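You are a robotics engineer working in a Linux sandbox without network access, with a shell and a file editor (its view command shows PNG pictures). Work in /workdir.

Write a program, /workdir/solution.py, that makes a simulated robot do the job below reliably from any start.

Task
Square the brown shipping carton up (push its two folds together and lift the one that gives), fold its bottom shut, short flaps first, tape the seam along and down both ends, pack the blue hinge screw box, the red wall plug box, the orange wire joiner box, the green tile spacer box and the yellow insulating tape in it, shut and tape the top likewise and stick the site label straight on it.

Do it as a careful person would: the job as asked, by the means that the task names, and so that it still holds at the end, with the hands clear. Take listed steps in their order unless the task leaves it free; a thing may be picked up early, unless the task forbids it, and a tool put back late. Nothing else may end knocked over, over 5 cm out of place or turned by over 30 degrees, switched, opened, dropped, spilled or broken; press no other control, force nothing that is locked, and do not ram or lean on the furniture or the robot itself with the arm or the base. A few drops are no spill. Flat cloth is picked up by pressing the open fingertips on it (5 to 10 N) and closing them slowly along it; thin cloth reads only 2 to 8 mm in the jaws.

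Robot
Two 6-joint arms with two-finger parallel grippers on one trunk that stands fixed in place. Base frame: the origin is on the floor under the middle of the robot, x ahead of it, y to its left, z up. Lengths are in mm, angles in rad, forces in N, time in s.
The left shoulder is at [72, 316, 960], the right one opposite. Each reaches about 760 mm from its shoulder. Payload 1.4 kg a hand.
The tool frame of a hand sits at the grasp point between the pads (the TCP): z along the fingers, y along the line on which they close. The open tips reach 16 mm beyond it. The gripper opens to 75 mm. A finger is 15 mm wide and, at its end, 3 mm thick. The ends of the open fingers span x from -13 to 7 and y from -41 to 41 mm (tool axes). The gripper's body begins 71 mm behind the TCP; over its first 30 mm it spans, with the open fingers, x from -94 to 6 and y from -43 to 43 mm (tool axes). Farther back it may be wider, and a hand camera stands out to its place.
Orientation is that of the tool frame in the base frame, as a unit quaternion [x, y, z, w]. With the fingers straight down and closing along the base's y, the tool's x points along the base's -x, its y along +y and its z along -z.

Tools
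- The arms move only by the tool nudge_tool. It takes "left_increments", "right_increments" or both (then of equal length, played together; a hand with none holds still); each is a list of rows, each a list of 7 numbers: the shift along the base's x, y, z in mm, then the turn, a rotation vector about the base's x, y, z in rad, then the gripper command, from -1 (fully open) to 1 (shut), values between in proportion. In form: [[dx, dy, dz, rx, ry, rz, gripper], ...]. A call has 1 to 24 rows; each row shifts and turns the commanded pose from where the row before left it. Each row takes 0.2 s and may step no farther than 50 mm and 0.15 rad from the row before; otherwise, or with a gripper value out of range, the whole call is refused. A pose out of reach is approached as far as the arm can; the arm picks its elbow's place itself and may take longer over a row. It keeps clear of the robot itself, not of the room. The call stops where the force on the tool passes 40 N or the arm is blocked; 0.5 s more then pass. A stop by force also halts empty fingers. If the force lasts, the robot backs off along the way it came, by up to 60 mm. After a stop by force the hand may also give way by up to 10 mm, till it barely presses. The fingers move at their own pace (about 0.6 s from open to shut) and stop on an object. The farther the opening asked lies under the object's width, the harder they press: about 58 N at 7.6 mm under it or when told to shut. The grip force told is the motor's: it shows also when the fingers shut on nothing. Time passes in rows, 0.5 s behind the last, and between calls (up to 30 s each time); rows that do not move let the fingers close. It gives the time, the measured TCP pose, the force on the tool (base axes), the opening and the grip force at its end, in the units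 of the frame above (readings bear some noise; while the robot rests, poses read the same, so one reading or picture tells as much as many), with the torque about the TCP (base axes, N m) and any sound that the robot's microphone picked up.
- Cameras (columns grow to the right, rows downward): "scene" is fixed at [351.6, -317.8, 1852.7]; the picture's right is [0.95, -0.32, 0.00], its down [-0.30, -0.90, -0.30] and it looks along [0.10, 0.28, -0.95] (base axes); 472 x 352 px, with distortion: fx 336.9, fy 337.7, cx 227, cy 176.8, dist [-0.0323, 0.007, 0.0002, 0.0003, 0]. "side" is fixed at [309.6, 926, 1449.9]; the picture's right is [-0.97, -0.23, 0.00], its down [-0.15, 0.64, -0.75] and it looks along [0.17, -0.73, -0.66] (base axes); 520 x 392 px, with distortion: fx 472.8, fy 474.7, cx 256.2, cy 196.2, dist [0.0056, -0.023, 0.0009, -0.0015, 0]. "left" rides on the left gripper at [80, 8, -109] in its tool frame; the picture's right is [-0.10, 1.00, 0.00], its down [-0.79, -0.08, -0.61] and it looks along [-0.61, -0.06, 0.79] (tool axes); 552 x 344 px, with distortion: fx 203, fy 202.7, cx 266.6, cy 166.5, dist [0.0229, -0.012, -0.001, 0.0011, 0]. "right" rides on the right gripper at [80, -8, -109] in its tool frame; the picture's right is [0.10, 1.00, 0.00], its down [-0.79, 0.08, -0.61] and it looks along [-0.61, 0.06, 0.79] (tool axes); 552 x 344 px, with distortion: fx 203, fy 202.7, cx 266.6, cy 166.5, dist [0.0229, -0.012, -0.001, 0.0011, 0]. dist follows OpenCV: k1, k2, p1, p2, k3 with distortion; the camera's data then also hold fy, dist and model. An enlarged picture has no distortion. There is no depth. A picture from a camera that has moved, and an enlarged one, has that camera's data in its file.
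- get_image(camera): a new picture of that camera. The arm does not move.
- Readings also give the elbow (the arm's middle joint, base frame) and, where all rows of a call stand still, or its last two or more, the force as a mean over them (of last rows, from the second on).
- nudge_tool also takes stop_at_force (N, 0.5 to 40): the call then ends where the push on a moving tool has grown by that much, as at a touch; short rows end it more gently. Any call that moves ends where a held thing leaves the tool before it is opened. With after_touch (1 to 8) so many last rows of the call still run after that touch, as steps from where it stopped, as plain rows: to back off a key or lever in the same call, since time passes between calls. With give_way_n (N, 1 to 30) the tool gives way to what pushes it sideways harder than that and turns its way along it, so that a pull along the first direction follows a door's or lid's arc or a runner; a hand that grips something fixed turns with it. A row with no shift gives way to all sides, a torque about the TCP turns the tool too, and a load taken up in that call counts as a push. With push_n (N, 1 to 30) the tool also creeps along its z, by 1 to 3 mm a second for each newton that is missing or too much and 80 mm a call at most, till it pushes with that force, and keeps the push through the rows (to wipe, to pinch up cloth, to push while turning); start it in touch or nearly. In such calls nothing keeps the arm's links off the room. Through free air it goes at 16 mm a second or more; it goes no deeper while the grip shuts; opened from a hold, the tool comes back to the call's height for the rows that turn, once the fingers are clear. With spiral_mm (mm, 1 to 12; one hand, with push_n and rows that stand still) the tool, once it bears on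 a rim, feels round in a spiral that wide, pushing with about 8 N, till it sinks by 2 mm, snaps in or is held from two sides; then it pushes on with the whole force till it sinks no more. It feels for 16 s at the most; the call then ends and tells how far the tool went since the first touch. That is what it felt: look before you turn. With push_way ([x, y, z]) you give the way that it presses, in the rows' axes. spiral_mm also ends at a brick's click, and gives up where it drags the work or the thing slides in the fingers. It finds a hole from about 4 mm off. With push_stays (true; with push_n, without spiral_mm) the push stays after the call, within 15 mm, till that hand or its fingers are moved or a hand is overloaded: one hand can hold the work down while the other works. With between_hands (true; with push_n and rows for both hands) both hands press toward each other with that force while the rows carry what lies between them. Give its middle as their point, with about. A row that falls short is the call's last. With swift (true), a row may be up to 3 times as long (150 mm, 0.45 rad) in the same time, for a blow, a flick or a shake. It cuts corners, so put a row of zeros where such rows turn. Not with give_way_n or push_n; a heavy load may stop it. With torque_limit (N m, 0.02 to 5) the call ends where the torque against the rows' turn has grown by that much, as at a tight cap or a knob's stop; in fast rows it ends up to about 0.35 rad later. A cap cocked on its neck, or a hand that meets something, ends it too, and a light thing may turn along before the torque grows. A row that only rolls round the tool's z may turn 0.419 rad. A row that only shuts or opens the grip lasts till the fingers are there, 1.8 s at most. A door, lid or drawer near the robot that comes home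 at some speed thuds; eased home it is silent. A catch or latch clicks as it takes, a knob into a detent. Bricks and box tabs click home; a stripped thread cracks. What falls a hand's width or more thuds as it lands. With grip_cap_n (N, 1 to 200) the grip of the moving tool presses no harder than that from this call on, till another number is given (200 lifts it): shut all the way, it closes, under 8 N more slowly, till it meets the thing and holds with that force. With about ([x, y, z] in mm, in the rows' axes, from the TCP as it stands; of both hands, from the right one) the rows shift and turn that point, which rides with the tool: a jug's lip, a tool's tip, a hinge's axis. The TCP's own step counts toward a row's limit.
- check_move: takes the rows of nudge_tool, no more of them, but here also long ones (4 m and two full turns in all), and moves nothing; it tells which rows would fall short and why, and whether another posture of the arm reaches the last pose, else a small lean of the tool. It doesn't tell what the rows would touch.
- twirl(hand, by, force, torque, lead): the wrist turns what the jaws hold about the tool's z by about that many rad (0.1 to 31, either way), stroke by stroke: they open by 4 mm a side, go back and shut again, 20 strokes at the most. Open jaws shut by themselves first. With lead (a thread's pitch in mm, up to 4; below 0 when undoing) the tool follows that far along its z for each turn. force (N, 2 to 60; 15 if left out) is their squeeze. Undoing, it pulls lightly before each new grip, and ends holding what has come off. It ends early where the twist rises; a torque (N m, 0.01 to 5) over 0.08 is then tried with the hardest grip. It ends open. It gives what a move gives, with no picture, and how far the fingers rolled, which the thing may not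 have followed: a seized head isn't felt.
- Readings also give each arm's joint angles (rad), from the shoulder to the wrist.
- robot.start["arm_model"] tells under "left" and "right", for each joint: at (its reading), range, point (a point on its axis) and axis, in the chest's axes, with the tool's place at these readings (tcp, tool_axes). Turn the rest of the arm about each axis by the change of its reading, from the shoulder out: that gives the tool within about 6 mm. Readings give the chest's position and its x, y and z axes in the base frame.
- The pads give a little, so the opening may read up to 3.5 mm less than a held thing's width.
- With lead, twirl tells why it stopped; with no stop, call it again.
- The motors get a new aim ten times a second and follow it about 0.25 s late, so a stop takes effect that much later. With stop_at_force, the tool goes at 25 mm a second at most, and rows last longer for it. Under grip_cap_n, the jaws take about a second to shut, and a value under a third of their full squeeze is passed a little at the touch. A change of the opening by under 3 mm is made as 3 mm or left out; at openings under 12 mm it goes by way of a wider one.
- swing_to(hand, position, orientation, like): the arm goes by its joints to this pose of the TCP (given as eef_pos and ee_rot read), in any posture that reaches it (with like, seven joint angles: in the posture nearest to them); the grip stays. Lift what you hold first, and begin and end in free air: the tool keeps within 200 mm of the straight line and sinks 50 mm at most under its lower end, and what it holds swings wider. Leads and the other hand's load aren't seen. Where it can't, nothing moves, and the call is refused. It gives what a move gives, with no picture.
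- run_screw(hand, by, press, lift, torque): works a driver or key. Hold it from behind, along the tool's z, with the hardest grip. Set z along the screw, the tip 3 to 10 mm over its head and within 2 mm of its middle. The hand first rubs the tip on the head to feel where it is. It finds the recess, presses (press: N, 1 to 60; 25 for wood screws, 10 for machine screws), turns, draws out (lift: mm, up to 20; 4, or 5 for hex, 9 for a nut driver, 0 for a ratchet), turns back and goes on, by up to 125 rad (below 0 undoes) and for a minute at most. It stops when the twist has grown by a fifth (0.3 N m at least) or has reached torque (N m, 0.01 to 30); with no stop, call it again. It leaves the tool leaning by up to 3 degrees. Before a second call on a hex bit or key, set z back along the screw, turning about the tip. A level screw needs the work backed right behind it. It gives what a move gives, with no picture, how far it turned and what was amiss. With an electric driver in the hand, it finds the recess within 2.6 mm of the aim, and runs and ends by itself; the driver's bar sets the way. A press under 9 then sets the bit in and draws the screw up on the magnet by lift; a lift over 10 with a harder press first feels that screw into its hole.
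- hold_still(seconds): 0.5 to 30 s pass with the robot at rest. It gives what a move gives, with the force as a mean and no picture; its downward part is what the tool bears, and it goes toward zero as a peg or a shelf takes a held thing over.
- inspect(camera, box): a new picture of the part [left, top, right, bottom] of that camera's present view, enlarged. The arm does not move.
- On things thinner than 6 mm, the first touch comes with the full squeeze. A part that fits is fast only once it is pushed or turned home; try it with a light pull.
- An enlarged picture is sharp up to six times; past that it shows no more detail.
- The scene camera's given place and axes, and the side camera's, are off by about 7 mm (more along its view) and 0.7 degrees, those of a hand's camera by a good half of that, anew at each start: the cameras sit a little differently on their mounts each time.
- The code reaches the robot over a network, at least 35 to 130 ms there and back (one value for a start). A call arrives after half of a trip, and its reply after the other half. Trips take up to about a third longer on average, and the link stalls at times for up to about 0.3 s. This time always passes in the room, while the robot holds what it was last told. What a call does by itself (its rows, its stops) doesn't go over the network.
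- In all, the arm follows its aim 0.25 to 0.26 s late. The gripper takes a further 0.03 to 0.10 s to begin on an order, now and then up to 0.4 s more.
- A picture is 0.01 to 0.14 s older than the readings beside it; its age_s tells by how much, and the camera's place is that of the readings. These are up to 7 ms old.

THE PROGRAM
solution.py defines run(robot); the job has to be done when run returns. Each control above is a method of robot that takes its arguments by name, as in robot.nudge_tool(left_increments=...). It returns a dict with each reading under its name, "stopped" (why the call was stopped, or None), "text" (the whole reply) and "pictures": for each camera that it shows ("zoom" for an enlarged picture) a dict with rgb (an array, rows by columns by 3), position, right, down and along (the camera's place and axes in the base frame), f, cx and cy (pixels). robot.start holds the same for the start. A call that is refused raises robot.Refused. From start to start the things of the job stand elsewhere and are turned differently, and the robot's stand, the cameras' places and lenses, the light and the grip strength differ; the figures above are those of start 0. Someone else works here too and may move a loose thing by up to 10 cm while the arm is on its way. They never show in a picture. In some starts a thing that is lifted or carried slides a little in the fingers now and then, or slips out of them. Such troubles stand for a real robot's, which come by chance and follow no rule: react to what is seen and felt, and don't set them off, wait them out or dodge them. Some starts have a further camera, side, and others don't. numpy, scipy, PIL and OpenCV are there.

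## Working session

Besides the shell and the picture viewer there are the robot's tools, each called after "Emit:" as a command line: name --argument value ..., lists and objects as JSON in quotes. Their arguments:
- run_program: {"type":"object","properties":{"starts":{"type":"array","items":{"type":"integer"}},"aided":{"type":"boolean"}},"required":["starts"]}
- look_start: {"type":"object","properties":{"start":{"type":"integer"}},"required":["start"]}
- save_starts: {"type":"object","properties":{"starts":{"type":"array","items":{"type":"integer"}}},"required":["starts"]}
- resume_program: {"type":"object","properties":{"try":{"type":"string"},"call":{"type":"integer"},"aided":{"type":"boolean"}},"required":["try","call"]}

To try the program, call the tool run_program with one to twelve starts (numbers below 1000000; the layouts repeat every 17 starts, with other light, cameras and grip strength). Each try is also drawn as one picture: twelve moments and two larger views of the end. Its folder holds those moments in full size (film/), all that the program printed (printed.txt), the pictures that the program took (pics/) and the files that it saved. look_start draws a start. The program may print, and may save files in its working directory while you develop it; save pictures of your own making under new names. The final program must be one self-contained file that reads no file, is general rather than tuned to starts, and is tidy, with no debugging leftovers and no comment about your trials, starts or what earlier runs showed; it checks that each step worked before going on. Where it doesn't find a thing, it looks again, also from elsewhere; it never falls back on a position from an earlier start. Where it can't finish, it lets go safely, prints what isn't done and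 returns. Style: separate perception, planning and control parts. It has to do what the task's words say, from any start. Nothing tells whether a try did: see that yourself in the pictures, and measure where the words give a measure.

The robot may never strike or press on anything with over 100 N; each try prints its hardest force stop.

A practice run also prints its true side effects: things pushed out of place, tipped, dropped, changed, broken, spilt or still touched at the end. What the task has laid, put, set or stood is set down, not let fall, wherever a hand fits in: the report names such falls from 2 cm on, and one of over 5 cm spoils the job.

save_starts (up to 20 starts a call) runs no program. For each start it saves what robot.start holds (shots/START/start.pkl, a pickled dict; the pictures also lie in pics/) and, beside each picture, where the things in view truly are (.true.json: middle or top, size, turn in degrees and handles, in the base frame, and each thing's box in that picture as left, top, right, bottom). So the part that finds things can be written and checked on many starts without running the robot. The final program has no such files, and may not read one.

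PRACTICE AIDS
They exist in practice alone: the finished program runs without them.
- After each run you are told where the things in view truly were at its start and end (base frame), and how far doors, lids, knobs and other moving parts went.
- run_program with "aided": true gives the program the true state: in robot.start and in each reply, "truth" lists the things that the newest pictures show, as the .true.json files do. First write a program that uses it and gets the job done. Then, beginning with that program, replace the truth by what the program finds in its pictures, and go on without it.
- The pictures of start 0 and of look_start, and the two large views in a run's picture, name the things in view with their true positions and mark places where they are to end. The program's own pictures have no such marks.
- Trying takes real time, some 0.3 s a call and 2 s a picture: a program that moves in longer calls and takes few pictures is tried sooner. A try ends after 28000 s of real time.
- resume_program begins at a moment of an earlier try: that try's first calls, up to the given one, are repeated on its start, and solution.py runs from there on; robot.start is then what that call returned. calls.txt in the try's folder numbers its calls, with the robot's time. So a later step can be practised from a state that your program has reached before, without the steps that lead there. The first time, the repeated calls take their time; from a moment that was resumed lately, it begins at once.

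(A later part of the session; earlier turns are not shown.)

```bash
cd /workdir && cat exp/lib1.py && cat exp/common.py
```

```text
SV=((450,-30,870),700)
def look(r,name): r.snap(name,'side',*SV); r.carton(); return true_carton(r)
def pinch_pose(h,C,P,gam,lam=35,rho=0):
    s=SIDE[h]; inward=-s*C.R[:,0]*np.sign(C.R[1,0]); f=np.cross(-s*inward,Z); side=f*math.cos(rad(gam))-Z*math.sin(rad(gam))
    a=inward*math.cos(rad(lam))+side*math.sin(rad(lam))
    R=tool_axes(a,-inward)@rot(Z,s*rad(rho))
    return Pose(P-inward*(HALF_L+CARD/2+1)-R@vec(3 if rho else -3,0,16),R),inward
def quarter(r,A,C,closed,dest,off,F=7,g0=22,lam=33,rho=180,w=44,others=None):
    pp=lambda h,C,P,g:pinch_pose(h,C,P,g,lam,rho)
    boxes=things8()+[GUN8]+carton_boxes(C,lower=(rad(90),rad(90)) if closed else (0,0))
    com=np.array(off,float); P=C*com
    pre={}; A.set_grip(left=opening(w),right=opening(w))
    for h in HANDS:
        T,i=pp(h,C,P,g0); travel(A,h,T.moved(-i*25),boxes); pre[h]=(T,i)
    A.move(**{h:pressing(h,T,[(i*F,T*TIP)]) for h,(T,i) in pre.items()},step=5)
    look(r,'pinch')
    corners=np.array([[0,y,z] for y in(-88.5,88.5) for z in(-53 if closed else -137,137)])
    yaw=math.atan2(C.R[1,0],C.R[0,0])-math.pi/2
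    def at(th,lift,t):
        R=rot(Z,-yaw*t)@rot(C.R[:,0],rad(th))@C.R
        D=Pose((0,0,0),R); low=(D*corners)[:,2].min()
        xy=C.p[:2]+(np.array(dest)-C.p[:2])*t
        return Pose((xy[0],xy[1],740-low+lift),R)
    def go(Ds,gams,dz=0,**k):
        path={h:[] for h in HANDS}
        for D,g in zip(Ds,gams):
            for h in HANDS:
                T,i=pp(h,D,D*com,g); path[h].append(pressing(h,T,[(i*F+Z*dz,T*TIP)]))
        log('margins',[round(min(reach_margin(h,T)[1] for T in path[h]),2) for h in HANDS])
        A.move(**path,step=12,turn=0.07)
    ts=np.linspace(0,1,9)
    go([at(90*t,15,t) for t in ts],g0+90*ts,0.6); look(r,'90')
    end=at(90,0,1); go([end],[g0+90],-1)
    rel={h:pp(h,end,end*com,g0+90) for h in HANDS}
    A.move(**{h:T.moved(-i*30) for h,(T,i) in rel.items()},step=6)
    return look(r,'free')
def pitched(p,yaw=0): return rot(Z,yaw)@rot(Y,rad(p))@TOOL_AT_ZERO
def room(h,T,boxes,w):
    q,m=reach_margin(h,T)
    if m<0: return m,-99
    B=np.vstack([placed(hand_balls(w),T),link_balls(h,q)])
    return m,clearance(B,boxes+TRUNK+[TABLE])

def flap_turn(r,A,C,closed,dest,h='left',psi=-40,tilt=22,along=15):
    up=-np.sign(C.R[0,2]); side=np.sign(C.R[2,1]); yaw=math.atan2(C.R[1,0],C.R[0,0])-math.pi/2; s=SIDE[h]
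    a=vec(math.sin(rad(psi))*s,0,-up*math.cos(rad(psi))); c=-s*X
    hinge=vec(0,side*HALF_W,up*LONG_HINGE)
    def hand(D,bend,back=0):
        T=Pose((s*along,side*HALF_W,up*(LONG_HINGE+FLAP-14+back)),tool_axes(a,c))
        return D*T.turned(rot(X,rad(bend)),hinge)
    boxes=things8()+[GUN8]+carton_boxes(C,lower=(rad(90),rad(90)) if closed else (0,0))
    A.set_grip(**{h:opening(50)})
    G=hand(C,tilt); G0=Pose(hand(C,0).p+Z*5,G.R)
    travel(A,h,G0.moved(-X*50+Z*10),boxes); A.go(h,G0,step=15); look(r,'pre')
    A.play({h:[G0.blend(G,t) for t in np.linspace(0,1,5)]},{h:[SHUT]*5},grip_cap_n=20); look(r,'grip')
    corners=np.array([[0,y,z] for y in(-88.5,88.5) for z in(-53 if closed else -137,137)])
    edge=corners[np.argmax((C*corners)@(X-Z))]
    def at(th,lift):
        t=min(1,th/60); R=rot(Z,-yaw*t)@rot(C.R[:,0],rad(th))@C.R
        E=C*edge*(1-t)+t*vec(dest[0]-88.5,dest[1],740)
        return Pose(vec(E[0],E[1],740+lift)-R@edge,R)
    for th,lift,bend in((0,15,tilt),(15,15,tilt),(30,15,tilt),(45,15,tilt),(60,15,tilt),(68,0,15),(78,0,8),(90,0,0)):
        T=hand(at(th,lift),bend); log('th',th,'margin %.2f'%reach_margin(h,T)[1],'want',at(th,lift).p)
        A.go(h,pressing(h,T,[(Z*0.8,T.p)]),step=14,turn=0.08); look(r,'t%d'%th)
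    A.set_grip(rows=3,**{h:opening(30)})
    A.go(h,A.aim[h].moved(vec(-5,10,45)).turned(rot(Y,rad(-10)),A.aim[h].p))
    return look(r,'free')
def upright(x,y,flipped,yaw=0):
    R=rot(Z,yaw)@(np.column_stack([Y,X,-Z]) if flipped else np.column_stack([Y,-X,Z]))
    return Pose((x,y,877 if flipped else 793),R)
def true_up(r,A,C,dest):
    top=C.p[2]+SHORT_HINGE+FLAP-14; yaw=math.atan2(C.v[1],C.v[0])
    G={h:Pose(vec(*(C.p+SIDE[h]*HALF_L*C.u)[:2],top),pitched(70,yaw)) for h in HANDS}
    boxes=things8()+[GUN8]+carton_boxes(C)
    A.set_grip(left=opening(40),right=opening(40))
    for h in HANDS: travel(A,h,G[h].moved(vec(-15,0,48)),boxes)
    A.move(**G,step=15); A.set_grip(rows=4,cap=25,left=SHUT,right=SHUT); look(r,'gripped')
    E={h:Pose((dest[0],dest[1]+SIDE[h]*HALF_L,top),pitched(70)) for h in HANDS}
    A.move(**{h:[G[h].moved(Z*8),E[h].moved(Z*8),E[h]] for h in HANDS},step=8,turn=0.06); look(r,'trued')
    A.set_grip(rows=3,left=opening(30),right=opening(30))
    A.move(**{h:E[h].moved(vec(-15,0,48)) for h in HANDS})
    return look(r,'free')
def s_tip(C,h,a,d,gap=2,lean=None,F=0):
    """closed tip on the outer face of the short flap at hand h's end; C.p centre, flaps up"""
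    i=-SIDE[h]*Y; u=Z*math.cos(rad(a))+i*math.sin(rad(a)); n=-i*math.cos(rad(a))+Z*math.sin(rad(a))
    if lean is None: lean=np.interp(a,[0,90,135],[50,25,10])
    al=i*math.sin(rad(lean))-Z*math.cos(rad(lean))+X*0.2
    T=tip_pose(C.p+Z*SHORT_HINGE-i*HALF_L+u*d+n*gap,al,-i)
    return pressing(h,T,[(-n*F,T*TIP)])
def l_point(C,side,b,d,y,gap=3):
    """point on the outer face of a long flap (side +1 far, -1 near), and its normal"""
    i=-side*X; u=Z*math.cos(rad(b))+i*math.sin(rad(b)); n=-i*math.cos(rad(b))+Z*math.sin(rad(b))
    return C.p+Z*LONG_HINGE-i*HALF_W+u*d+n*gap+Y*y,n
def press_tip(h,p,R,F=(0,0,0),tip=vec(3,0,16)):
    T=Pose(p-R@tip,R); return pressing(h,T,[(F,p)])
def fork(C,lam,w,inside=20,depth=5,d=45,sig=65,h='left',F=(0,0,0)):
    s=SIDE[h]; l=rad(lam); n=vec(math.cos(l),0,math.sin(l)); up=vec(-math.sin(l),0,math.cos(l))
    R=tool_axes(-s*Y*math.sin(rad(sig))-up*math.cos(rad(sig)),-up)
    tip=C.p+vec(HALF_W-inside,s*(HALF_L-d),SHORT_HINGE+CARD/2-depth)
    T=Pose(tip+n*(w/2+3)-R@vec(7,0,16),R)
    return pressing(h,T,[(F,tip)])
def hold_pose(C,y,b=90,F=0,gap=3,w=60,pitch=35,az=-45):
    R=fwd(pitch,az); far=vec(5,w/2+1.5,16); half=(R@vec(0,w/2+1.5,0))[0]
    p,n=l_point(C,1,b,HALF_W-half,y+(R@vec(0,w/2+1.5,0))[1],gap)
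    T=Pose(p-R@far,R); return pressing('left',T,[(-n*F,T*vec(5,0,16) if b==90 else p)])
def frameK(C):
    u=C.u*np.sign(C.u[1]); v=C.v*np.sign(C.v[0])
    yaw=(math.atan2(u[1],u[0])-math.pi/2+math.atan2(v[1],v[0]))/2
    return flat_pose(*C.p,yaw)
def on(h,K,p,R,F=(0,0,0),tip=vec(5,0,16)):
    T=K*Pose(p-R@tip,R); return pressing(h,T,[(K.R@np.array(F,float),K*p)])
O=Pose()
def kboxes(K,up=(0,0),low=(0,0)):
    return things8()+[GUN8]+carton_boxes(K*Pose((0,0,0),rot(Z,math.pi/2)),upper=tuple(map(rad,up)),lower=tuple(map(rad,low)))
def far_tip(K,b,y=-45,gap=3,F=0,d=70):
    p,n=l_point(O,1,b,d,y,gap); return on('right',K,p,fwd(40+b/6,70)@rot(Z,rad(90)),-n*F)
def near_tip(K,b,d,y,gap=3,F=0,w=0,roll=0):
    p,n=l_point(O,-1,b,d,y,gap); return on('left',K,p,fwd(35,-45)@rot(Z,rad(roll)),-n*F,vec(5,-w/2,16))
def forkK(K,lam,w,inside,depth,d=45,F=(0,0,0),sig=65):
    l=rad(lam); n=vec(math.cos(l),0,math.sin(l)); up=vec(-math.sin(l),0,math.cos(l))
    R=tool_axes(-Y*math.sin(rad(sig))-up*math.cos(rad(sig)),-up)
    tip=vec(HALF_W-inside,HALF_L-d,SHORT_HINGE+CARD/2-depth)
    return on('left',K,tip,R,F,vec(7,0,16)-R.T@n*(w/2+3))
def astride(K,b,w,up,d=45,lead=0):
    """fork centred on the far flap at angle b, tips `up` from the hinge"""
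    p,n=l_point(O,1,b,up,HALF_L-d,0); l=rad(b+lead); u=vec(-math.sin(l),0,math.cos(l))
    return on('left',K,p,tool_axes(-Y*math.sin(rad(65))-u*math.cos(rad(65)),-u),(0,0,0),vec(7,0,16))
def do_fork(r,A,K,rest=66):
    boxes=kboxes(K,(rest,0))
    def right(a,F=0): return on('right',K,vec(-25,-HALF_L+60*math.sin(rad(a)),SHORT_HINGE+2+60*math.cos(rad(a))),fwd(50,75),(0,0,-F))
    travel(A,'right',right(rest-22),boxes)
    A.set_grip(left=opening(70))
    up=50*math.cos(rad(rest))+15
    travel(A,'left',forkK(K,15,70,28,-up,35),boxes)
    A.move(left=forkK(K,15,70,30,6,F=(0,0,-2.5)),right=[right(96,2)],step=8); look(r,'down')
    for steps in ([(18,55,30,6),(22,48,30,6),(26,42,30,6)],[(30,37,30,5),(34,32,30,4),(38,28,30,2)],[(44,22,30,-3),(50,16,30,-9),(56,12,29,-14),(63,10,28,-12)]):
        A.play({'left':[forkK(K,*s,F=(-2,0,-2.5)) for s in steps]},{'left':[opening(s[1]) for s in steps]},loose=True); look(r,'lam%d'%steps[-1][0])
    A.go('right',[right(50),right(45).moved(vec(0,-70,50))])
    S=((52,20),(44,30),(36,40),(30,45),(27,45))
    A.play({'left':[astride(K,b,w,30) for b,w in S]},{'left':[opening(w) for b,w in S]},loose=True); look(r,'loose')
    A.go('left',astride(K,27,45,55,-25))
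    return frameK(look(r,'out'))
def do_long(r,A,K):
    A.set_grip(left=SHUT); boxes=kboxes(K,(84,0))+kboxes(K,(84,27))
    travel(A,'left',near_tip(K,0,40,-45,22),boxes)
    travel(A,'right',far_tip(K,22,gap=15).moved(Z*40),boxes); A.go('right',far_tip(K,22,gap=15))
    A.move(left=near_tip(K,0,40,-45),right=far_tip(K,27),step=8); look(r,'ready')
    a0=27
    for a in (45,70,90):
        bs=np.linspace(a0,a,4)[1:]; a0=a
        A.move(right=[far_tip(K,b,F=5) for b in bs],left=[near_tip(K,0,40,-45,F=max(0,5*math.cos(rad(b))-1.5*math.sin(rad(b)))) for b in bs],step=15)
        C=look(r,'far%d'%a)
    A.move(right=far_tip(K,90,F=14),left=[near_tip(K,0,40,-45,15),near_tip(K,0,72,-15,15)],step=15); A.go('left',near_tip(K,0,72,-15),step=8)
    a0=0
    for a in (20,45,70,90):
        bs=np.linspace(a0,a,4)[1:]; a0=a
        A.move(left=[near_tip(K,b,72-b/15,-15+b/3,F=5) for b in bs],step=15); look(r,'near%d'%a)
TIP=vec(-2,0,16)
def tip_pose(p,along,cam=-X):
    R=tool_axes(along,cam); return Pose(np.array(p,float)-R@TIP,R)
def tp(h,p,along,F=(0,0,0),cam=-X):
    P=tip_pose(p,along,cam); return pressing(h,P,[(F,P*TIP)])
def settle(A,h,goal,n=3,tol=0.7):
    for i in range(n):
        m=A.read(h); e=goal.p-m.p
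        if norm(e)<tol: break
        A.go(h,A.aim[h].moved(e))
def touch_z(A,h,p,along,cam=-X,F=2.5):
    A.go(h,tp(h,p,along,(0,0,-F),cam),step=4)
    return (A.read(h)*TIP)
def fwd(pitch,az=0):
    a=vec(math.cos(rad(pitch))*math.cos(rad(az)),math.cos(rad(pitch))*math.sin(rad(az)),-math.sin(rad(pitch)))
    c=vec(-math.sin(rad(pitch))*math.cos(rad(az)),-math.sin(rad(pitch))*math.sin(rad(az)),-math.cos(rad(pitch)))
    return tool_axes(a,c)
def gun_in_hand(r,A,tag='',hand='right'):
    g=r.truth['red tape gun']; T=A.read(hand).inv()
    h=T*np.array(g['handles'][0]); c=T*np.array(g['centre'])
    log('GUN',tag,'age',r.n-g['n'],'centre',g['centre'],'tilt',g['tilt'],'low',g['foot_top_z'][0],'in hand: handle',h,'phi %.0f'%deg(math.atan2(h[0]-c[0],c[2]-h[2])),'c-h',c-h)
ROLLER=vec(235,-33,0); GCOM=vec(115,15,0)
def held(phi,h):
    F=vec(-math.sin(rad(phi)),0,math.cos(rad(phi))); return Pose(h,np.column_stack([F,Y,np.cross(F,Y)]))
def gunpose(p,m,tau):
    tau=rad(tau); F=-Z*math.cos(tau)-m*math.sin(tau); Rr=m*math.cos(tau)-Z*math.sin(tau)
    R=np.column_stack([F,-Rr,np.cross(F,-Rr)]); return Pose(np.array(p,float)-R@ROLLER,R)
def gun_aim(H,p,m,tau,F=(0,0,0)):
    G=gunpose(p,m,tau); return pressing('right',G*H.inv(),[(Z*3.9,G*GCOM),(F,G*ROLLER)])
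OTHER={'left':'right','right':'left'}
def arm_balls(A,h,extra=None):
    B=[placed(hand_balls(round(A.width(h))),A.read(h)),link_balls(h,A.joints(h))]
    if extra is not None: B.append(placed(extra,A.read(h)))
    return np.vstack(B)
def travel(A,h,goal,boxes,extra=None,oextra=None,comp=None):
    q1,m=reach_margin(h,goal)
    if m<0: raise Blocked('out of reach %s %s %.2f'%(h,goal.p,m))
    o=hand_balls(round(A.width(h)))
    if extra is not None: o=np.vstack([o,extra])
    S=Space(h,o,boxes,arm_balls(A,OTHER[h],oextra))
    q0=A.joints(h); log('   travel',h,'clear %.0f -> %.0f margin %.2f'%(S.clearance(q0),S.clearance(q1),m))
    P=S.poses(q0,q1)
    if comp: P=[comp(p) for p in P]
    return A.go(h,P,step=48,turn=0.145)
def things8():
    B=[Box(flat_pose(x,y,z,rad(a)),s) for x,y,z,a,s in((334,324,759,128,(90,52,38)),(338,191,760,36,(110,70,40)),(647,234,758,154,(75,48,36)),(455,246,757,-9,(85,54,34)),(480,332,749,0,(56,56,19)),(410,-515,777,-90,(120,140,76)))]
    return B+[Box(Pose((860,-100,900)),(200,500,340))]
GUN8=Box(flat_pose(494,-391,769,rad(2)),(307,125,58))
def true_carton(r):
    """Pose of the squared carton from the truth (x: toward the left wall, z: toward the top)."""
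    T=r.truth; n=T['carton']['n']; P=[];Q=[]
    M={'carton':('centre',(0,-HALF_W,0)),'carton back wall':('centre',(0,HALF_W,0)),'carton left wall':('centre',(HALF_L,0,0)),'carton right wall':('centre',(-HALF_L,0,0)),'carton inside':('top',(0,0,-45))}
    for a,u in(('front',(0,-HALF_W,LONG_HINGE)),('back',(0,HALF_W,LONG_HINGE)),('left',(HALF_L,0,SHORT_HINGE)),('right',(-HALF_L,0,SHORT_HINGE))):
        M['carton %s top flap'%a]=('pivot',u); M['carton %s bottom flap'%a]=('pivot',(u[0],u[1],-u[2]))
    for k,(f,u) in M.items():
        if k in T and T[k]['n']==r.n and k!='carton inside': P.append(T[k][f]); Q.append(u)
    P=np.array(P,float);Q=np.array(Q,float)
    R=Rotation.align_vectors(P-P.mean(0),Q-Q.mean(0))[0].as_matrix(); C=Pose(P.mean(0)-R@Q.mean(0),R)
    if len(P)>=6:
        M=np.linalg.lstsq(np.c_[Q,np.ones(len(Q))],P,rcond=None)[0]; C.u,C.v=unit(M[0]),unit(M[1]); C.shear=deg(math.asin(C.u@C.v))
    else: C.u,C.v,C.shear=R[:,0],R[:,1],0
    log('TRUE carton shear %.0f'%C.shear,C.p,'x',100*R[:,0],'z',100*R[:,2],'n',len(P),'res %.1f'%np.abs(C*Q-P).max())
    return C
```

```bash
cd /workdir && cat src/a_geom.py src/b_arms.py
```

```text
import functools
import math
import re
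import numpy as np
import cv2
from scipy.optimize import least_squares
from scipy.spatial.distance import cdist
from scipy.spatial.transform import Rotation

# ======================================================================================
# Geometry
# ======================================================================================
X, Y, Z = np.eye(3)
rad, deg = math.radians, math.degrees


def vec(*v):
    return np.array(v, float)


def unit(v):
    v = np.asarray(v, float)
    return v / max(np.linalg.norm(v), 1e-12)


def norm(v):
    return float(np.linalg.norm(v))


def wrap(a, period=2 * math.pi):
    return (a + period / 2) % period - period / 2


def rot(axis, angle):
    return cv2.Rodrigues(unit(axis) * angle)[0]


def exp_rot(rv):
    return cv2.Rodrigues(np.array(rv, float))[0]


def log_rot(R):
    return Rotation.from_matrix(R).as_rotvec()


class Pose:
    """A rigid frame: position p (mm) and axes R (columns)."""

    def __init__(self, p=(0, 0, 0), R=None):
        self.p = np.array(p, float)
        self.R = np.eye(3) if R is None else np.array(R, float)

    def __mul__(self, other):
        if isinstance(other, Pose):
            return Pose(self.p + self.R @ other.p, self.R @ other.R)
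        return np.asarray(other, float) @ self.R.T + self.p

    def inv(self):
        return Pose(-self.R.T @ self.p, self.R.T)

    def moved(self, d):
        return Pose(self.p + d, self.R)

    def turned(self, R, about):
        return Pose(about + R @ (self.p - about), R @ self.R)

    def blend(self, other, t):
        return Pose(self.p + t * (other.p - self.p), exp_rot(t * log_rot(other.R @ self.R.T)) @ self.R)

    def angle_to(self, other):
        return norm(log_rot(other.R @ self.R.T))

    @property
    def yaw(self):
        return math.atan2(self.R[1, 0], self.R[0, 0])


def flat_pose(x, y, z, yaw):
    return Pose((x, y, z), rot(Z, yaw))


def tool_axes(along, camera_side):
    """Tool axes with the fingers pointing `along` and the hand camera toward `camera_side`."""
    z = unit(along)
    x = unit(np.asarray(camera_side, float) - z * np.dot(camera_side, z))
    return np.column_stack([x, np.cross(z, x), z])


# ======================================================================================
# Arm kinematics (six joints: yaw, three pitches, wrist yaw, roll)
# ======================================================================================
SIDE = {'left': 1.0, 'right': -1.0}
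HANDS = ('left', 'right')
JOINT_LOW = vec(-2.58309, -1.53589, 0.03491, -1.53589, 0.03491, -2.05949)
JOINT_HIGH = vec(3.01942, 2.05949, 3.05433, 1.53589, 3.10669, 2.05949)
UPPER_ARM, FOREARM, FOREARM_BEND = 264.0, math.hypot(245, 60), math.atan2(60, 245)
WRIST_LINK, TCP_FROM_WRIST = 74.0, vec(44.0, 0, 166.3)
TOOL_AT_ZERO = np.array([[0., 0, 1], [0, 1, 0], [-1, 0, 0]])


def arm_base(hand):
    return vec(60, 300 * SIDE[hand], 960)


def arm_frames(hand, q):
    """Shoulder, elbow, wrist-pitch and wrist-centre points, and the tool pose, at joints q."""
    s = SIDE[hand]
    R = rot(Z, -s * q[0])
    shoulder = arm_base(hand) + R @ vec(20, 0, 0)
    R = R @ rot(Y, q[1])
    elbow = shoulder + R @ vec(0, 0, UPPER_ARM)
    R = R @ rot(Y, q[2] - math.pi / 2)
    pitch = elbow + R @ vec(245, 0, 60)
    R = R @ rot(Y, q[3])
    wrist = pitch + R @ vec(WRIST_LINK, 0, 0)
    R = R @ rot(Z, s * (q[4] - math.pi / 2)) @ rot(X, -s * q[5]) @ TOOL_AT_ZERO
    return shoulder, elbow, pitch, wrist, Pose(wrist + R @ TCP_FROM_WRIST, R)


def solve_arm(hand, pose):
    """Joint angles for a tool pose, and the margin to the nearest joint end (negative: out of reach)."""
    s = SIDE[hand]
    w = pose.p - pose.R @ TCP_FROM_WRIST - arm_base(hand)
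    yaw = math.atan2(w[1], w[0])
    cy, sy = math.cos(yaw), math.sin(yaw)
    M = np.array([[cy, sy, 0], [-sy, cy, 0], [0, 0, 1]]) @ pose.R @ TOOL_AT_ZERO.T
    swing = math.asin(max(-1.0, min(1.0, M[1, 0])))
    pitch = math.atan2(-M[2, 0], M[0, 0])
    roll = math.atan2(-M[1, 2], M[1, 1])
    r = math.hypot(w[0], w[1]) - 20 - WRIST_LINK * math.cos(pitch)
    h = w[2] + WRIST_LINK * math.sin(pitch)
    c = (r * r + h * h - UPPER_ARM ** 2 - FOREARM ** 2) / (2 * UPPER_ARM * FOREARM)
    bend = math.acos(max(-1.0, min(1.0, c)))
    shoulder = math.atan2(r, h) - math.atan2(FOREARM * math.sin(bend), UPPER_ARM + FOREARM * math.cos(bend))
    elbow = bend + FOREARM_BEND
    q = vec(-s * yaw, shoulder, elbow, wrap(pitch - shoulder - elbow + math.pi / 2), math.pi / 2 + s * swing, -s * roll)
    margin = min(np.min(q - JOINT_LOW), np.min(JOINT_HIGH - q), bend - 0.12 if c < 1 else -0.12 - (c - 1))
    return q, float(margin)


JOINT_STIFFNESS = vec(80, 80, 80, 10, 10, 10)  # N m / rad


def joint_axes(hand, q):
    """A point on each joint's axis, and the axis."""
    s = SIDE[hand]
    shoulder, elbow, pitch, wrist, tool = arm_frames(hand, q)
    base = rot(Z, -s * q[0])
    across = base @ Y
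    swing = s * (base @ rot(Y, q[1] + q[2] + q[3] - math.pi / 2) @ Z)
    points = np.array([arm_base(hand), shoulder, elbow, pitch, wrist, wrist])
    return points, np.array([-s * Z, across, across, across, swing, -s * tool.R[:, 2]])


def point_jacobian(hand, q, point):
    """Motion of a point on the tool (m) for each joint (rad), 3 x 6."""
    points, axes = joint_axes(hand, q)
    return np.cross(axes, point - points).T / 1000


def pressing(hand, pose, loads):
    """The aim that makes the soft arm rest at `pose` while it exerts the (force, point) loads."""
    q = solve_arm(hand, pose)[0]
    torque = sum(point_jacobian(hand, q, point).T @ np.asarray(force, float) for force, point in loads)
    return arm_frames(hand, q + torque / JOINT_STIFFNESS)[4]


# ======================================================================================
# Control: moving the arms
# ======================================================================================
OPEN, SHUT = -1.0, 1.0


def opening(mm):
    """Gripper command for an opening in mm."""
    return float(np.clip(1 - 2 * mm / 75.0, -1, 1))


class Arms:
    """Keeps track of the commanded poses and turns paths of poses into calls of nudge_tool."""

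    def __init__(self, robot):
        self.robot = robot
        self.reply = robot.start
        self.aim = {h: self.read(h) for h in HANDS}
        self.grip = {h: opening(self.width(h)) for h in HANDS}

    def read(self, hand):
        r = self.reply
        return Pose(r[hand + '_eef_pos'], Rotation.from_quat(r[hand + '_ee_rot']).as_matrix())

    def width(self, hand):
        return self.reply[hand + '_grip_width']

    def force(self, hand):
        return np.array(self.reply.get(hand + '_mean force', self.reply[hand + '_wrist_force']), float)

    def joints(self, hand):
        return np.delete(np.array(self.reply[hand + '_joint angles'], float), 2)

    def rest(self, seconds=0.5):
        self.reply = self.robot.hold_still(seconds=seconds)

    def play(self, paths, grips=None, loose=False, **options):
        """Play one pose per row for each hand in `paths`; returns why it stopped, or None.

        With `loose`, the fingers only guide a thing, so that losing touch with it ends nothing.
        """
        count, first = len(next(iter(paths.values()))), 0
        while first < count:
            rows, last = {}, min(first + 24, count)
            for hand, path in paths.items():
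                rows[hand + '_increments'] = []
                for i in range(first, last):
                    if grips and hand in grips:
                        self.grip[hand] = grips[hand][i]
                    shift, turn = path[i].p - self.aim[hand].p, log_rot(path[i].R @ self.aim[hand].R.T)
                    shift, turn = shift * min(1, 49.9 / max(norm(shift), 1)), turn * min(1, 0.149 / max(norm(turn), 0.1))
                    rows[hand + '_increments'].append([round(float(v), 5) for v in (*shift, *turn, self.grip[hand])])
                    self.aim[hand] = Pose(self.aim[hand].p + shift, exp_rot(turn) @ self.aim[hand].R)
            self.reply = self.robot.nudge_tool(**rows, **options)
            why = self.reply['stopped']
            short = [h for h in paths if h + ' hand out of reach' in self.reply['text']]
            for hand in paths if why else short:
                self.aim[hand] = self.read(hand)
            if why and loose and 'left the tool' in why:
                last = min(first + int(re.search(r'in row (\d+)', self.reply['text']).group(1)), count - 1)
                loose = last > first
            elif why or short:
                return why or 'fell short'
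            first = last
        return None

    def move(self, left=None, right=None, step=30.0, turn=0.13, **options):
        """Go through poses on straight lines; with both hands, their poses are reached together."""
        goals = {h: g if isinstance(g, list) else [g] for h, g in (('left', left), ('right', right)) if g is not None}
        legs = max(len(g) for g in goals.values())
        paths = {h: [] for h in goals}
        at = {h: self.aim[h] for h in goals}
        for k in range(legs):
            to = {h: g[min(k, len(g) - 1)] for h, g in goals.items()}
            n = max(max(norm(to[h].p - at[h].p) / step, at[h].angle_to(to[h]) / turn) for h in goals)
            n = max(1, math.ceil(n - 1e-6))
            for h in goals:
                paths[h] += [at[h].blend(to[h], (i + 1) / n) for i in range(n)]
            at = to
        return self.play(paths, **options)

    def go(self, hand, goal, **options):
        return self.move(**{hand: goal}, **options)

    def set_grip(self, rows=1, cap=None, loose=False, **grips):
        options = {'loose': loose} if cap is None else {'loose': loose, 'grip_cap_n': cap}
        return self.play({h: [self.aim[h]] * rows for h in grips}, {h: [g] * rows for h, g in grips.items()}, **options)
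```

```bash
cd /workdir && cat src/d_clear.py src/e_model.py src/z_dev.py && cat dry.py | head -60
```

```text
# ======================================================================================
# Planning: clearance between the arms and the room
# ======================================================================================
class Box:
    """An obstacle: a box of the given size round a pose."""

    def __init__(self, pose, size):
        self.pose, self.half = pose, np.array(size, float) / 2

    def distance(self, points):
        d = np.abs((points - self.pose.p) @ self.pose.R) - self.half
        return np.linalg.norm(np.maximum(d, 0), axis=-1) + np.minimum(d.max(-1), 0)


class Boxes:
    """Many boxes, measured against in one go."""

    def __init__(self, boxes):
        self.R = np.array([b.pose.R for b in boxes])
        self.p = np.array([b.pose.p for b in boxes])[:, None]
        self.half = np.array([b.half for b in boxes])[:, None]

    def clearance(self, balls):
        d = np.abs((balls[:, :3] - self.p) @ self.R) - self.half
        return float((np.sqrt((np.maximum(d, 0) ** 2).sum(-1)) + np.minimum(d.max(-1), 0) - balls[:, 3]).min())


def beads(a, b, radius, gap):
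    """Balls (x, y, z, radius) along a line."""
    a, b = np.asarray(a, float), np.asarray(b, float)
    t = np.linspace(0, 1, max(2, math.ceil(norm(b - a) / gap) + 1))[:, None]
    return np.column_stack([a + t * (b - a), np.full(len(t), float(radius))])


@functools.lru_cache(maxsize=None)
def hand_balls(width):
    """Balls that outline the hand in its tool frame, at an opening in mm."""
    parts = []
    for s in (-1, 1):
        inner, outer = s * (width / 2 + 1.5), s * (width / 2 + 25)
        for tip, root in (((4, inner, 14), (4, inner, -68)), ((4, inner, 14), (4, outer, -60)),
                          ((-9, inner, 14), (-25, inner, -22)), ((-25, inner, -22), (-88, inner, -66)),
                          ((-9, inner, 14), (-40, outer, -62)), ((4, outer, -62), (-88, outer, -66))):
            parts.append(beads(tip, root, 1.5, 9))
        parts += [beads((-4, s * 33, -84), (-84, s * 33, -84), 12, 16)]
    parts += [beads((x, -17, -84), (x, 17, -84), 12, 17) for x in (-4, -84)]
    parts += [beads((-44, 0, -110), (-44, 0, -166), 33, 20), beads((0, 0, -135), (80, 0, -130), 8, 12),
              beads((88, -8, -124), (88, 8, -124), 20, 16)]
    return np.vstack(parts)


def link_balls(hand, q):
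    shoulder, elbow, pitch, wrist, _ = arm_frames(hand, q)
    motor = wrist + 55 * SIDE[hand] * joint_axes(hand, q)[1][4]
    return np.vstack([beads(shoulder + 0.3 * (elbow - shoulder), elbow, 42, 45), beads(elbow, pitch, 40, 40),
                      beads(pitch, motor, 38, 35), beads(wrist, motor, 34, 30)])


def placed(balls, pose):
    return np.column_stack([pose * balls[:, :3], balls[:, 3]])


def clearance(balls, boxes):
    return min((float((b.distance(balls[:, :3]) - balls[:, 3]).min()) for b in boxes), default=999.0)


def gap_between(a, b):
    return float((cdist(a[:, :3], b[:, :3]) - a[:, 3:] - b[:, 3]).min())


TABLE = Box(Pose((600, 0, TABLE_Z - 50)), (900, 2000, 100))
TRUNK = [Box(Pose((60, 0, 870)), (160, 800, 100)), Box(Pose((40, 0, 1100)), (100, 100, 500))]


# ======================================================================================
# The things of the job
# ======================================================================================
CARD = 3.5                            # thickness of the board
HALF_L, HALF_W = 121.75, 86.75        # from the carton's middle to the mid-planes of its walls
LONG_HINGE, SHORT_HINGE = 51.0, 47.0  # from the carton's middle to the flap creases
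FLAP = 86.0


def carton_boxes(pose, upper=(0, 0), lower=(0, 0)):
    """Walls and flaps of the squared carton (x along the seam); flap angles are (short, long)."""
    boxes = []
    for out, half, span, hinge, k in ((X, HALF_L, HALF_W, SHORT_HINGE, 0), (Y, HALF_W, HALF_L, LONG_HINGE, 1)):
        for n in (out, -out):
            axes = np.column_stack([n, np.cross(Z, n), Z])
            boxes.append(Box(pose * Pose(n * half, axes), (CARD, 2 * span, 2 * hinge)))
            for up, angle in ((1, upper[k]), (-1, lower[k])):
                R = axes @ rot(Y, -up * angle)
                boxes.append(Box(pose * Pose(n * half + up * hinge * Z + R @ (up * FLAP / 2 * Z), R), (CARD, 2 * span - 8, FLAP)))
    return boxes


# ---- development helpers (never part of the final program) ----
import json, pickle, traceback
np.set_printoptions(precision=1, suppress=True, linewidth=200)
_LOG = open('log.txt', 'w')
def log(*a):
    print(*a, file=_LOG); _LOG.flush()

class Spy:
    """Wraps the robot, logging each call and keeping the newest truth."""
    def __init__(self, robot):
        self._r = robot; self.start = robot.start; self.Refused = robot.Refused
        self.n = 0; self.truth = {}; self.shots = 0; self.last = robot.start; self.hist = []; self.cams = dict(robot.start.get('pictures', {}))
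        self._take(robot.start)
    def _take(self, r):
        for t in r.get('truth', []):
            self.truth[t['name'].replace('brown shipping ', '')] = dict(t, n=self.n)
    def __getattr__(self, name):
        f = getattr(self._r, name)
        def call(**kw):
            r = f(**kw); self.n += 1; self._take(r)
            self.hist.append((self.n, name, kw, {k: v for k, v in r.items() if k != 'pictures'}))
            if 'left_eef_pos' in r:
                self.last = r
                extra = [l for l in r['text'].split('\n') if not l.startswith(('left_', 'right_', 'chest', 'time_s')) and 'joints allow' not in l]
                s = ''
                for h in ('left', 'right'):
                    s += ' %s %s F%s w%.1f' % (h[0].upper(), np.array(r[h + '_eef_pos']), np.array(r.get(h + '_mean force', r[h + '_wrist_force'])), r[h + '_grip_width'])
                log('  #%d t%.0f %s%s' % (self.n, r['time_s'], name[:5], s), *extra)
            return r
        return call
    def cam(self, name):
        if name not in self.cams: self.cams[name] = self.get_image(camera=name)['pictures'][name]
        return self.cams[name]
    def dump(self):
        pickle.dump(self.hist, open('hist.pkl', 'wb'))
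    def carton(self, tag=''):
        s = []
        for k, t in sorted(self.truth.items()):
            if t['n'] != self.n: continue
            if k == 'carton': s.insert(0, 'carton %s yaw %s tilt %s' % (t['centre'], t['yaw'], t['tilt']))
            elif 'now' in t: s.append('%s=%g' % (''.join(w[0] for w in k.split()[1:]), t['now']))
        log('CARTON', tag, ' '.join(s))
    def snap(self, name, cam='scene', at=None, size=500):
        """Picture of a camera; with `at`, enlarged round that point to show `size` mm."""
        if at is None:
            p = self.get_image(camera=cam)['pictures'][cam]
        else:
            c = self.cam(cam); h, w = c['rgb'].shape[:2]
            d = np.array(at, float) - c['position']; z = d @ c['along']
            u = c['cx'] + c['f'] * (d @ c['right']) / z; v = c['cy'] + c['f'] * (d @ c['down']) / z
            a = min(c['f'] * size / z / 2, w / 2 - 1); b = a * h / w
            u = np.clip(u, a, w - a); v = np.clip(v, b, h - b)
            p = self.inspect(camera=cam, box=[int(u - a), int(v - b), int(u + a), int(v + b)])['pictures']['zoom']
        self.shots += 1
        cv2.imwrite('s%03d_%s_%s.png' % (self.shots, name, cam), p['rgb'][..., ::-1])
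        pickle.dump((p, {k: v for k, v in self.last.items() if k != 'pictures'}, dict(self.truth)), open('s%03d_%s_%s.pkl' % (self.shots, name, cam), 'wb'))
        return p

def dev_run(robot, body):
    spy = Spy(robot)
    try:
        body(spy)
    except Exception:
        log(traceback.format_exc()); print(traceback.format_exc().splitlines()[-1])
    spy.dump()

def resume(r, run, call):
    """Arms with the aims that they had after that call of an earlier try."""
    import glob
    A = Arms(r)
    H = pickle.load(open(glob.glob('/workdir/runs/%03d_*/hist.pkl' % run)[0], 'rb'))
    base = H[0][1] if H[0][0] == 0 else None
    if base is None:
        st = pickle.load(open('/workdir/shots/8/start.pkl', 'rb'))
        base = ({h: (np.array(st[h + '_eef_pos']), Rotation.from_quat(st[h + '_ee_rot']).as_matrix()) for h in HANDS}, {h: -1 for h in HANDS})
    aim = {h: Pose(*base[0][h]) for h in HANDS}; grip = dict(base[1])
    for e in H:
        if e[0] == 0 or e[0] > call: continue
        n, name, kw, rep = e
        for h in HANDS:
            rows = kw.get(h + '_increments', []) if name == 'nudge_tool' else []
            for row in rows:
                aim[h] = Pose(aim[h].p + row[:3], exp_rot(row[3:6]) @ aim[h].R); grip[h] = row[6]
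            if rows and (rep['stopped'] or h + ' hand out of reach' in rep['text']):
                aim[h] = Pose(rep[h + '_eef_pos'], Rotation.from_quat(rep[h + '_ee_rot']).as_matrix())
    A.aim, A.grip = aim, grip
    r.hist = [e for e in H if e[0] <= call]; r.n = call
    return A

def fresh(r):
    A = Arms(r)
    r.hist.append((0, ({h: (A.aim[h].p, A.aim[h].R) for h in HANDS}, dict(A.grip))))
    return A
#!/usr/bin/env python3
"""dry.py RUN CALL : kinematic dry run of solution.py from that moment"""
import sys,os,glob,pickle,numpy as np
from scipy.spatial.transform import Rotation
os.makedirs('/tmp/dry',exist_ok=True); os.chdir('/tmp/dry')
G={}; exec(compile(open('/workdir/solution.py').read(),'solution.py','exec'),G)
run,call=int(sys.argv[1]),int(sys.argv[2])
H=pickle.load(open(glob.glob('/workdir/runs/%03d_*/hist.pkl'%run)[0],'rb'))
H=[e for e in H if e[0]>0]
rep=[e[3] for e in H if e[0]<=call and 'left_eef_pos' in e[3]][-1]
tr={}
for e in H:
    if e[0]<=call+1:
        for t in e[3].get('truth',[]): tr[t['name']]=t
class Fake:
    Refused=RuntimeError
    def __init__(s):
        s.start=dict(rep,pictures={},truth=list(tr.values())); s.r=dict(s.start); s.n=call
        s.P={h:G['Pose'](rep[h+'_eef_pos'],Rotation.from_quat(rep[h+'_ee_rot']).as_matrix()) for h in G['HANDS']}
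    def nudge_tool(s,**k):
        s.n+=1; out=[]; r=dict(s.r,stopped=None,text=''); Q={}
        for h in G['HANDS']:
            rows=k.get(h+'_increments')
            if not rows: continue
            ms=[];Q[h]=[]
            for row in rows:
                assert np.linalg.norm(row[:3])<=50.001 and np.linalg.norm(row[3:6])<=0.1501,row
                s.P[h]=G['Pose'](s.P[h].p+row[:3],G['exp_rot'](row[3:6])@s.P[h].R)
                q,m=G['reach_margin'](h,s.P[h]); ms.append((m,s.P[h].p,q)); Q[h].append(q)
            m,p,qq=min(ms,key=lambda t:t[0])
            out.append('%s %.2f'%(h[0],m)+(' !!! at %s q %s'%(p.round(),np.degrees(qq).round()) if m<0.05 else ''))
            r[h+'_eef_pos']=list(s.P[h].p); r[h+'_ee_rot']=list(Rotation.from_matrix(s.P[h].R).as_quat())
            r[h+'_joint angles']=list(np.insert(q,2,0)); r[h+'_grip_width']=(1-rows[-1][6])*37.5
            r['time_s']=s.r['time_s']+0.5+0.2*len(rows)
        B={h:np.vstack([G['placed'](G['hand_balls'](round(r[h+'_grip_width'])),s.P[h]),G['link_balls'](h,np.delete(r[h+'_joint angles'],2))]) for h in G['HANDS']}
        gap=G['gap_between'](B['left'],B['right']); tk=min(G['clearance'](b,G['TRUNK']) for b in B.values())
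        if '-v' in sys.argv or '!!!' in ''.join(out) or gap<15 or tk<10: print('#%d'%s.n,*out,'arms gap %.0f trunk %.0f'%(gap,tk))
        s.r=r; return r
    def hold_still(s,seconds): s.n+=1; return s.r
f=Fake(); Spy=G['Spy']
def snap(self,*a,**k): self.n+=1; f.n+=1; self._take(f.start)
Spy.snap=snap
G['run'](f); print('dry done at',f.n,'t',round(f.r['time_s']))
t=open('log.txt').read()
if 'Traceback' in t: print(t[t.index('Traceback'):][-900:])
```

```bash
cd /workdir && cat src/f_route.py src/c_camera.py; cat lg sheet.py mk.sh; ls; ls tries 2>/dev/null | tail -5
```

```text
# ======================================================================================
# Planning: free routes in joint space
# ======================================================================================
class Blocked(Exception):
    """A step of the job can't be done."""


LEVER = vec(520, 520, 420, 280, 200, 90)  # mm that the hand moves, at most, for 1 rad of each joint
SWING_LIMIT = rad(84)
ROUTE_LOW, ROUTE_HIGH = vec(-1.4, -1, 0.45, -1.44, 0.3, -1.96), vec(1.4, 1.5, 2.7, 1.44, 2.84, 1.96)


def reach_margin(hand, pose):
    """Joint angles for a pose, and how far (rad) they are from any end or from the wrist's dead point."""
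    q, margin = solve_arm(hand, pose)
    return q, min(margin, SWING_LIMIT - abs(q[4] - math.pi / 2))


class Space:
    """What one arm, with the given outline of its hand, has to keep clear of."""

    def __init__(self, hand, outline, boxes, other_arm=None):
        self.hand, self.outline, self.other_arm = hand, outline, other_arm
        self.boxes = Boxes(list(boxes) + TRUNK + [TABLE])

    def balls(self, q):
        return np.vstack([placed(self.outline, arm_frames(self.hand, q)[4]), link_balls(self.hand, q)])

    def clearance(self, q):
        balls = self.balls(q)
        room = self.boxes.clearance(balls)
        return room if self.other_arm is None else min(room, gap_between(balls, self.other_arm))

    def fits(self, pose, margin, room):
        q, spare = reach_margin(self.hand, pose)
        return spare >= margin and self.clearance(q) >= room

    def route(self, start, goal, wanted=25.0):
        """Joint waypoints from start to goal; near a tight end the route only has to gain room."""
        ends = [(q, self.clearance(q)) for q in (start, goal)]
        rng = np.random.default_rng(1)

        def length(a, b):
            return norm((a - b) * LEVER)

        def reach(a, b):
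            """The share of the straight way from a to b that is free."""
            t, last, whole = 0.0, 0.0, max(length(a, b), 1e-6)
            while last < 1:
                q = a + t * (b - a)
                spare = self.clearance(q) - min([wanted] + [c - 2 + 0.05 * length(q, e) for e, c in ends])
                if spare < 0:
                    break
                t, last = min(1.0, t + max(8.0, 0.6 * spare) / whole), t
            return last

        def grow(tree, target):
            """Extend the tree's nearest branch toward the target; True when it gets there."""
            branch = tree[int(np.argmin(np.linalg.norm((np.array([b[-1] for b in tree]) - target) * LEVER, axis=1)))]
            share = reach(branch[-1], target)
            if share > 0:
                tree.append(branch + [branch[-1] + (share if share == 1 else 0.8 * share) * (target - branch[-1])])
            return share == 1

        def shortened(path):
            for _ in range(120):
                i, j = sorted(rng.integers(0, len(path) - 1, 2))
                whole = rng.random() < 0.5
                a, b = (path[i], path[j + 1]) if whole else (path[k] + rng.random() * (path[k + 1] - path[k]) for k in (i, j))
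                if i < j and reach(a, b) == 1:
                    path = path[:i + 1] + ([] if whole else [a, b]) + path[j + 1:]
            return path

        if reach(start, goal) == 1:
            return [goal]
        trees = [[[start]], [[goal]]]
        for turn in range(3000):
            own, other = trees[turn % 2], trees[1 - turn % 2]
            centre = own[rng.integers(len(own))][-1] if rng.random() < 0.6 else start + rng.random() * (goal - start)
            target = centre + rng.normal(size=6) * rng.uniform(20, 130) / LEVER.clip(250)
            grow(own, np.clip(target, ROUTE_LOW, ROUTE_HIGH))
            if grow(other, own[-1][-1]):
                return shortened(trees[0][-1] + trees[1][-1][-2::-1])[1:]
        raise Blocked('no free way for the %s arm' % self.hand)

    def poses(self, start, goal):
        """The route as tool poses, about a row apart."""
        out = []
        for q in self.route(start, goal):
            a, b = arm_frames(self.hand, start)[4], arm_frames(self.hand, q)[4]
            n = math.ceil(max(norm(a.p - b.p) / 36, a.angle_to(b) / 0.12, np.abs(q - start).max() / 0.14, 1))
            out += [arm_frames(self.hand, start + (q - start) * (i + 1) / n)[4] for i in range(n)]
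            start = q
        return out


# ======================================================================================
# Perception: cameras
# ======================================================================================
TABLE_Z = 740.0


class View:
    """A picture with the pinhole camera that took it."""

    def __init__(self, picture):
        self.rgb = np.ascontiguousarray(picture['rgb'])
        axes = np.column_stack([picture['right'], picture['down'], picture['along']])
        self.pose = Pose(picture['position'], Rotation.from_matrix(axes).as_matrix())
        self.K = np.array([[picture['f'], 0, picture['cx']], [0, picture.get('fy', picture['f']), picture['cy']], [0, 0, 1.]])
        self.dist = np.array(picture.get('dist', np.zeros(5)), float)
        self.size = self.rgb.shape[1::-1]

    def project(self, points):
        c = self.pose.inv() * np.asarray(points, float)
        depth = np.maximum(c[..., 2], 1e-3)
        x, y = np.clip(c[..., 0] / depth, -9, 9), np.clip(c[..., 1] / depth, -9, 9)
        k1, k2, p1, p2 = self.dist[:4]
        r2 = np.minimum(x * x + y * y, 2.8)
        g = 1 + k1 * r2 + k2 * r2 * r2
        u = x * g + 2 * p1 * x * y + p2 * (r2 + 2 * x * x)
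        v = y * g + p1 * (r2 + 2 * y * y) + 2 * p2 * x * y
        return np.stack([self.K[0, 0] * u + self.K[0, 2], self.K[1, 1] * v + self.K[1, 2]], -1)

    def normalised(self, pixels):
        pixels = np.asarray(pixels, float)
        return cv2.undistortPoints(pixels.reshape(-1, 1, 2), self.K, self.dist).reshape(pixels.shape)

    def rays(self, pixels):
        n = self.normalised(pixels)
        return np.concatenate([n, np.ones(n.shape[:-1] + (1,))], -1) @ self.pose.R.T

    def on_level(self, pixels, z):
        d = self.rays(pixels)
        return self.pose.p + d * ((z - self.pose.p[2]) / d[..., 2])[..., None]

    def inside(self, pixels, margin=0):
        return np.all((pixels >= margin) & (pixels <= np.array(self.size) - 1 - margin), -1)

    def sample(self, points, image=None):
        """Colours at a 2-D array of points in space."""
        uv = self.project(points).astype(np.float32)
        return cv2.remap(self.rgb if image is None else image, uv[..., 0], uv[..., 1], cv2.INTER_LINEAR)
#!/bin/bash
d=$(ls -d /workdir/runs/* | sort -V | tail -1); [ -n "$1" ] && [ "$1" != - ] && d=$(ls -d /workdir/runs/$(printf %03d $1)_*)
cat $d/log.txt | sed 's/  */ /g; s/\[ /[/g'
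#!/usr/bin/env python3
# usage: sheet.py [run|-] [pattern] [cols] [width] -> v/a.png, contact sheet of the snaps of a run
import sys,glob,cv2,numpy as np,os,re
a=sys.argv[1:]+[None]*4
runs=sorted(glob.glob('/workdir/runs/*'),key=lambda s:int(os.path.basename(s).split('_')[0]))
run=runs[-1] if a[0] in(None,'-') else [r for r in runs if int(os.path.basename(r).split('_')[0])==int(a[0])][0]
fs=[f for f in sorted(glob.glob(run+'/s[0-9]*.png')) if re.search(a[1] or '.',os.path.basename(f))]
cols=int(a[2] or 3); W=int(a[3] or 520); H=W*3//4
ims=[]
for f in fs:
    im=cv2.imread(f); k=min(W/im.shape[1],H/im.shape[0]); im=cv2.resize(im,None,fx=k,fy=k,interpolation=cv2.INTER_CUBIC if k>1 else cv2.INTER_AREA)
    g=min(2.0,230/np.percentile(im,99.5)); im=(255*np.clip(im*g/255,0,1)**0.8).astype(np.uint8)
    o=np.zeros((H,W,3),np.uint8); o[:im.shape[0],:im.shape[1]]=im[:H,:W]
    cv2.putText(o,os.path.basename(f)[1:-4],(4,14),0,0.5,(0,255,255),1); ims.append(o)
while len(ims)%cols: ims.append(ims[0]*0)
cv2.imwrite('/workdir/v/a.png',np.vstack([np.hstack(ims[i:i+cols]) for i in range(0,len(ims),cols)]))
print(run,len(fs))
#!/bin/bash
# usage: mk.sh exp/file.py  -> solution.py = library + dev helpers + experiment
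cd /workdir; cat src/[a-y]_*.py src/z_dev.py exp/common.py exp/lib1.py "$1" > solution.py
printf '\n\ndef run(robot):\n    dev_run(robot, body)\n' >> solution.py
python3 -m py_compile solution.py
__pycache__
dry.py
exp
lg
mk.sh
pics
runs
sheet.py
shots
solution.py
src
start0
v
```

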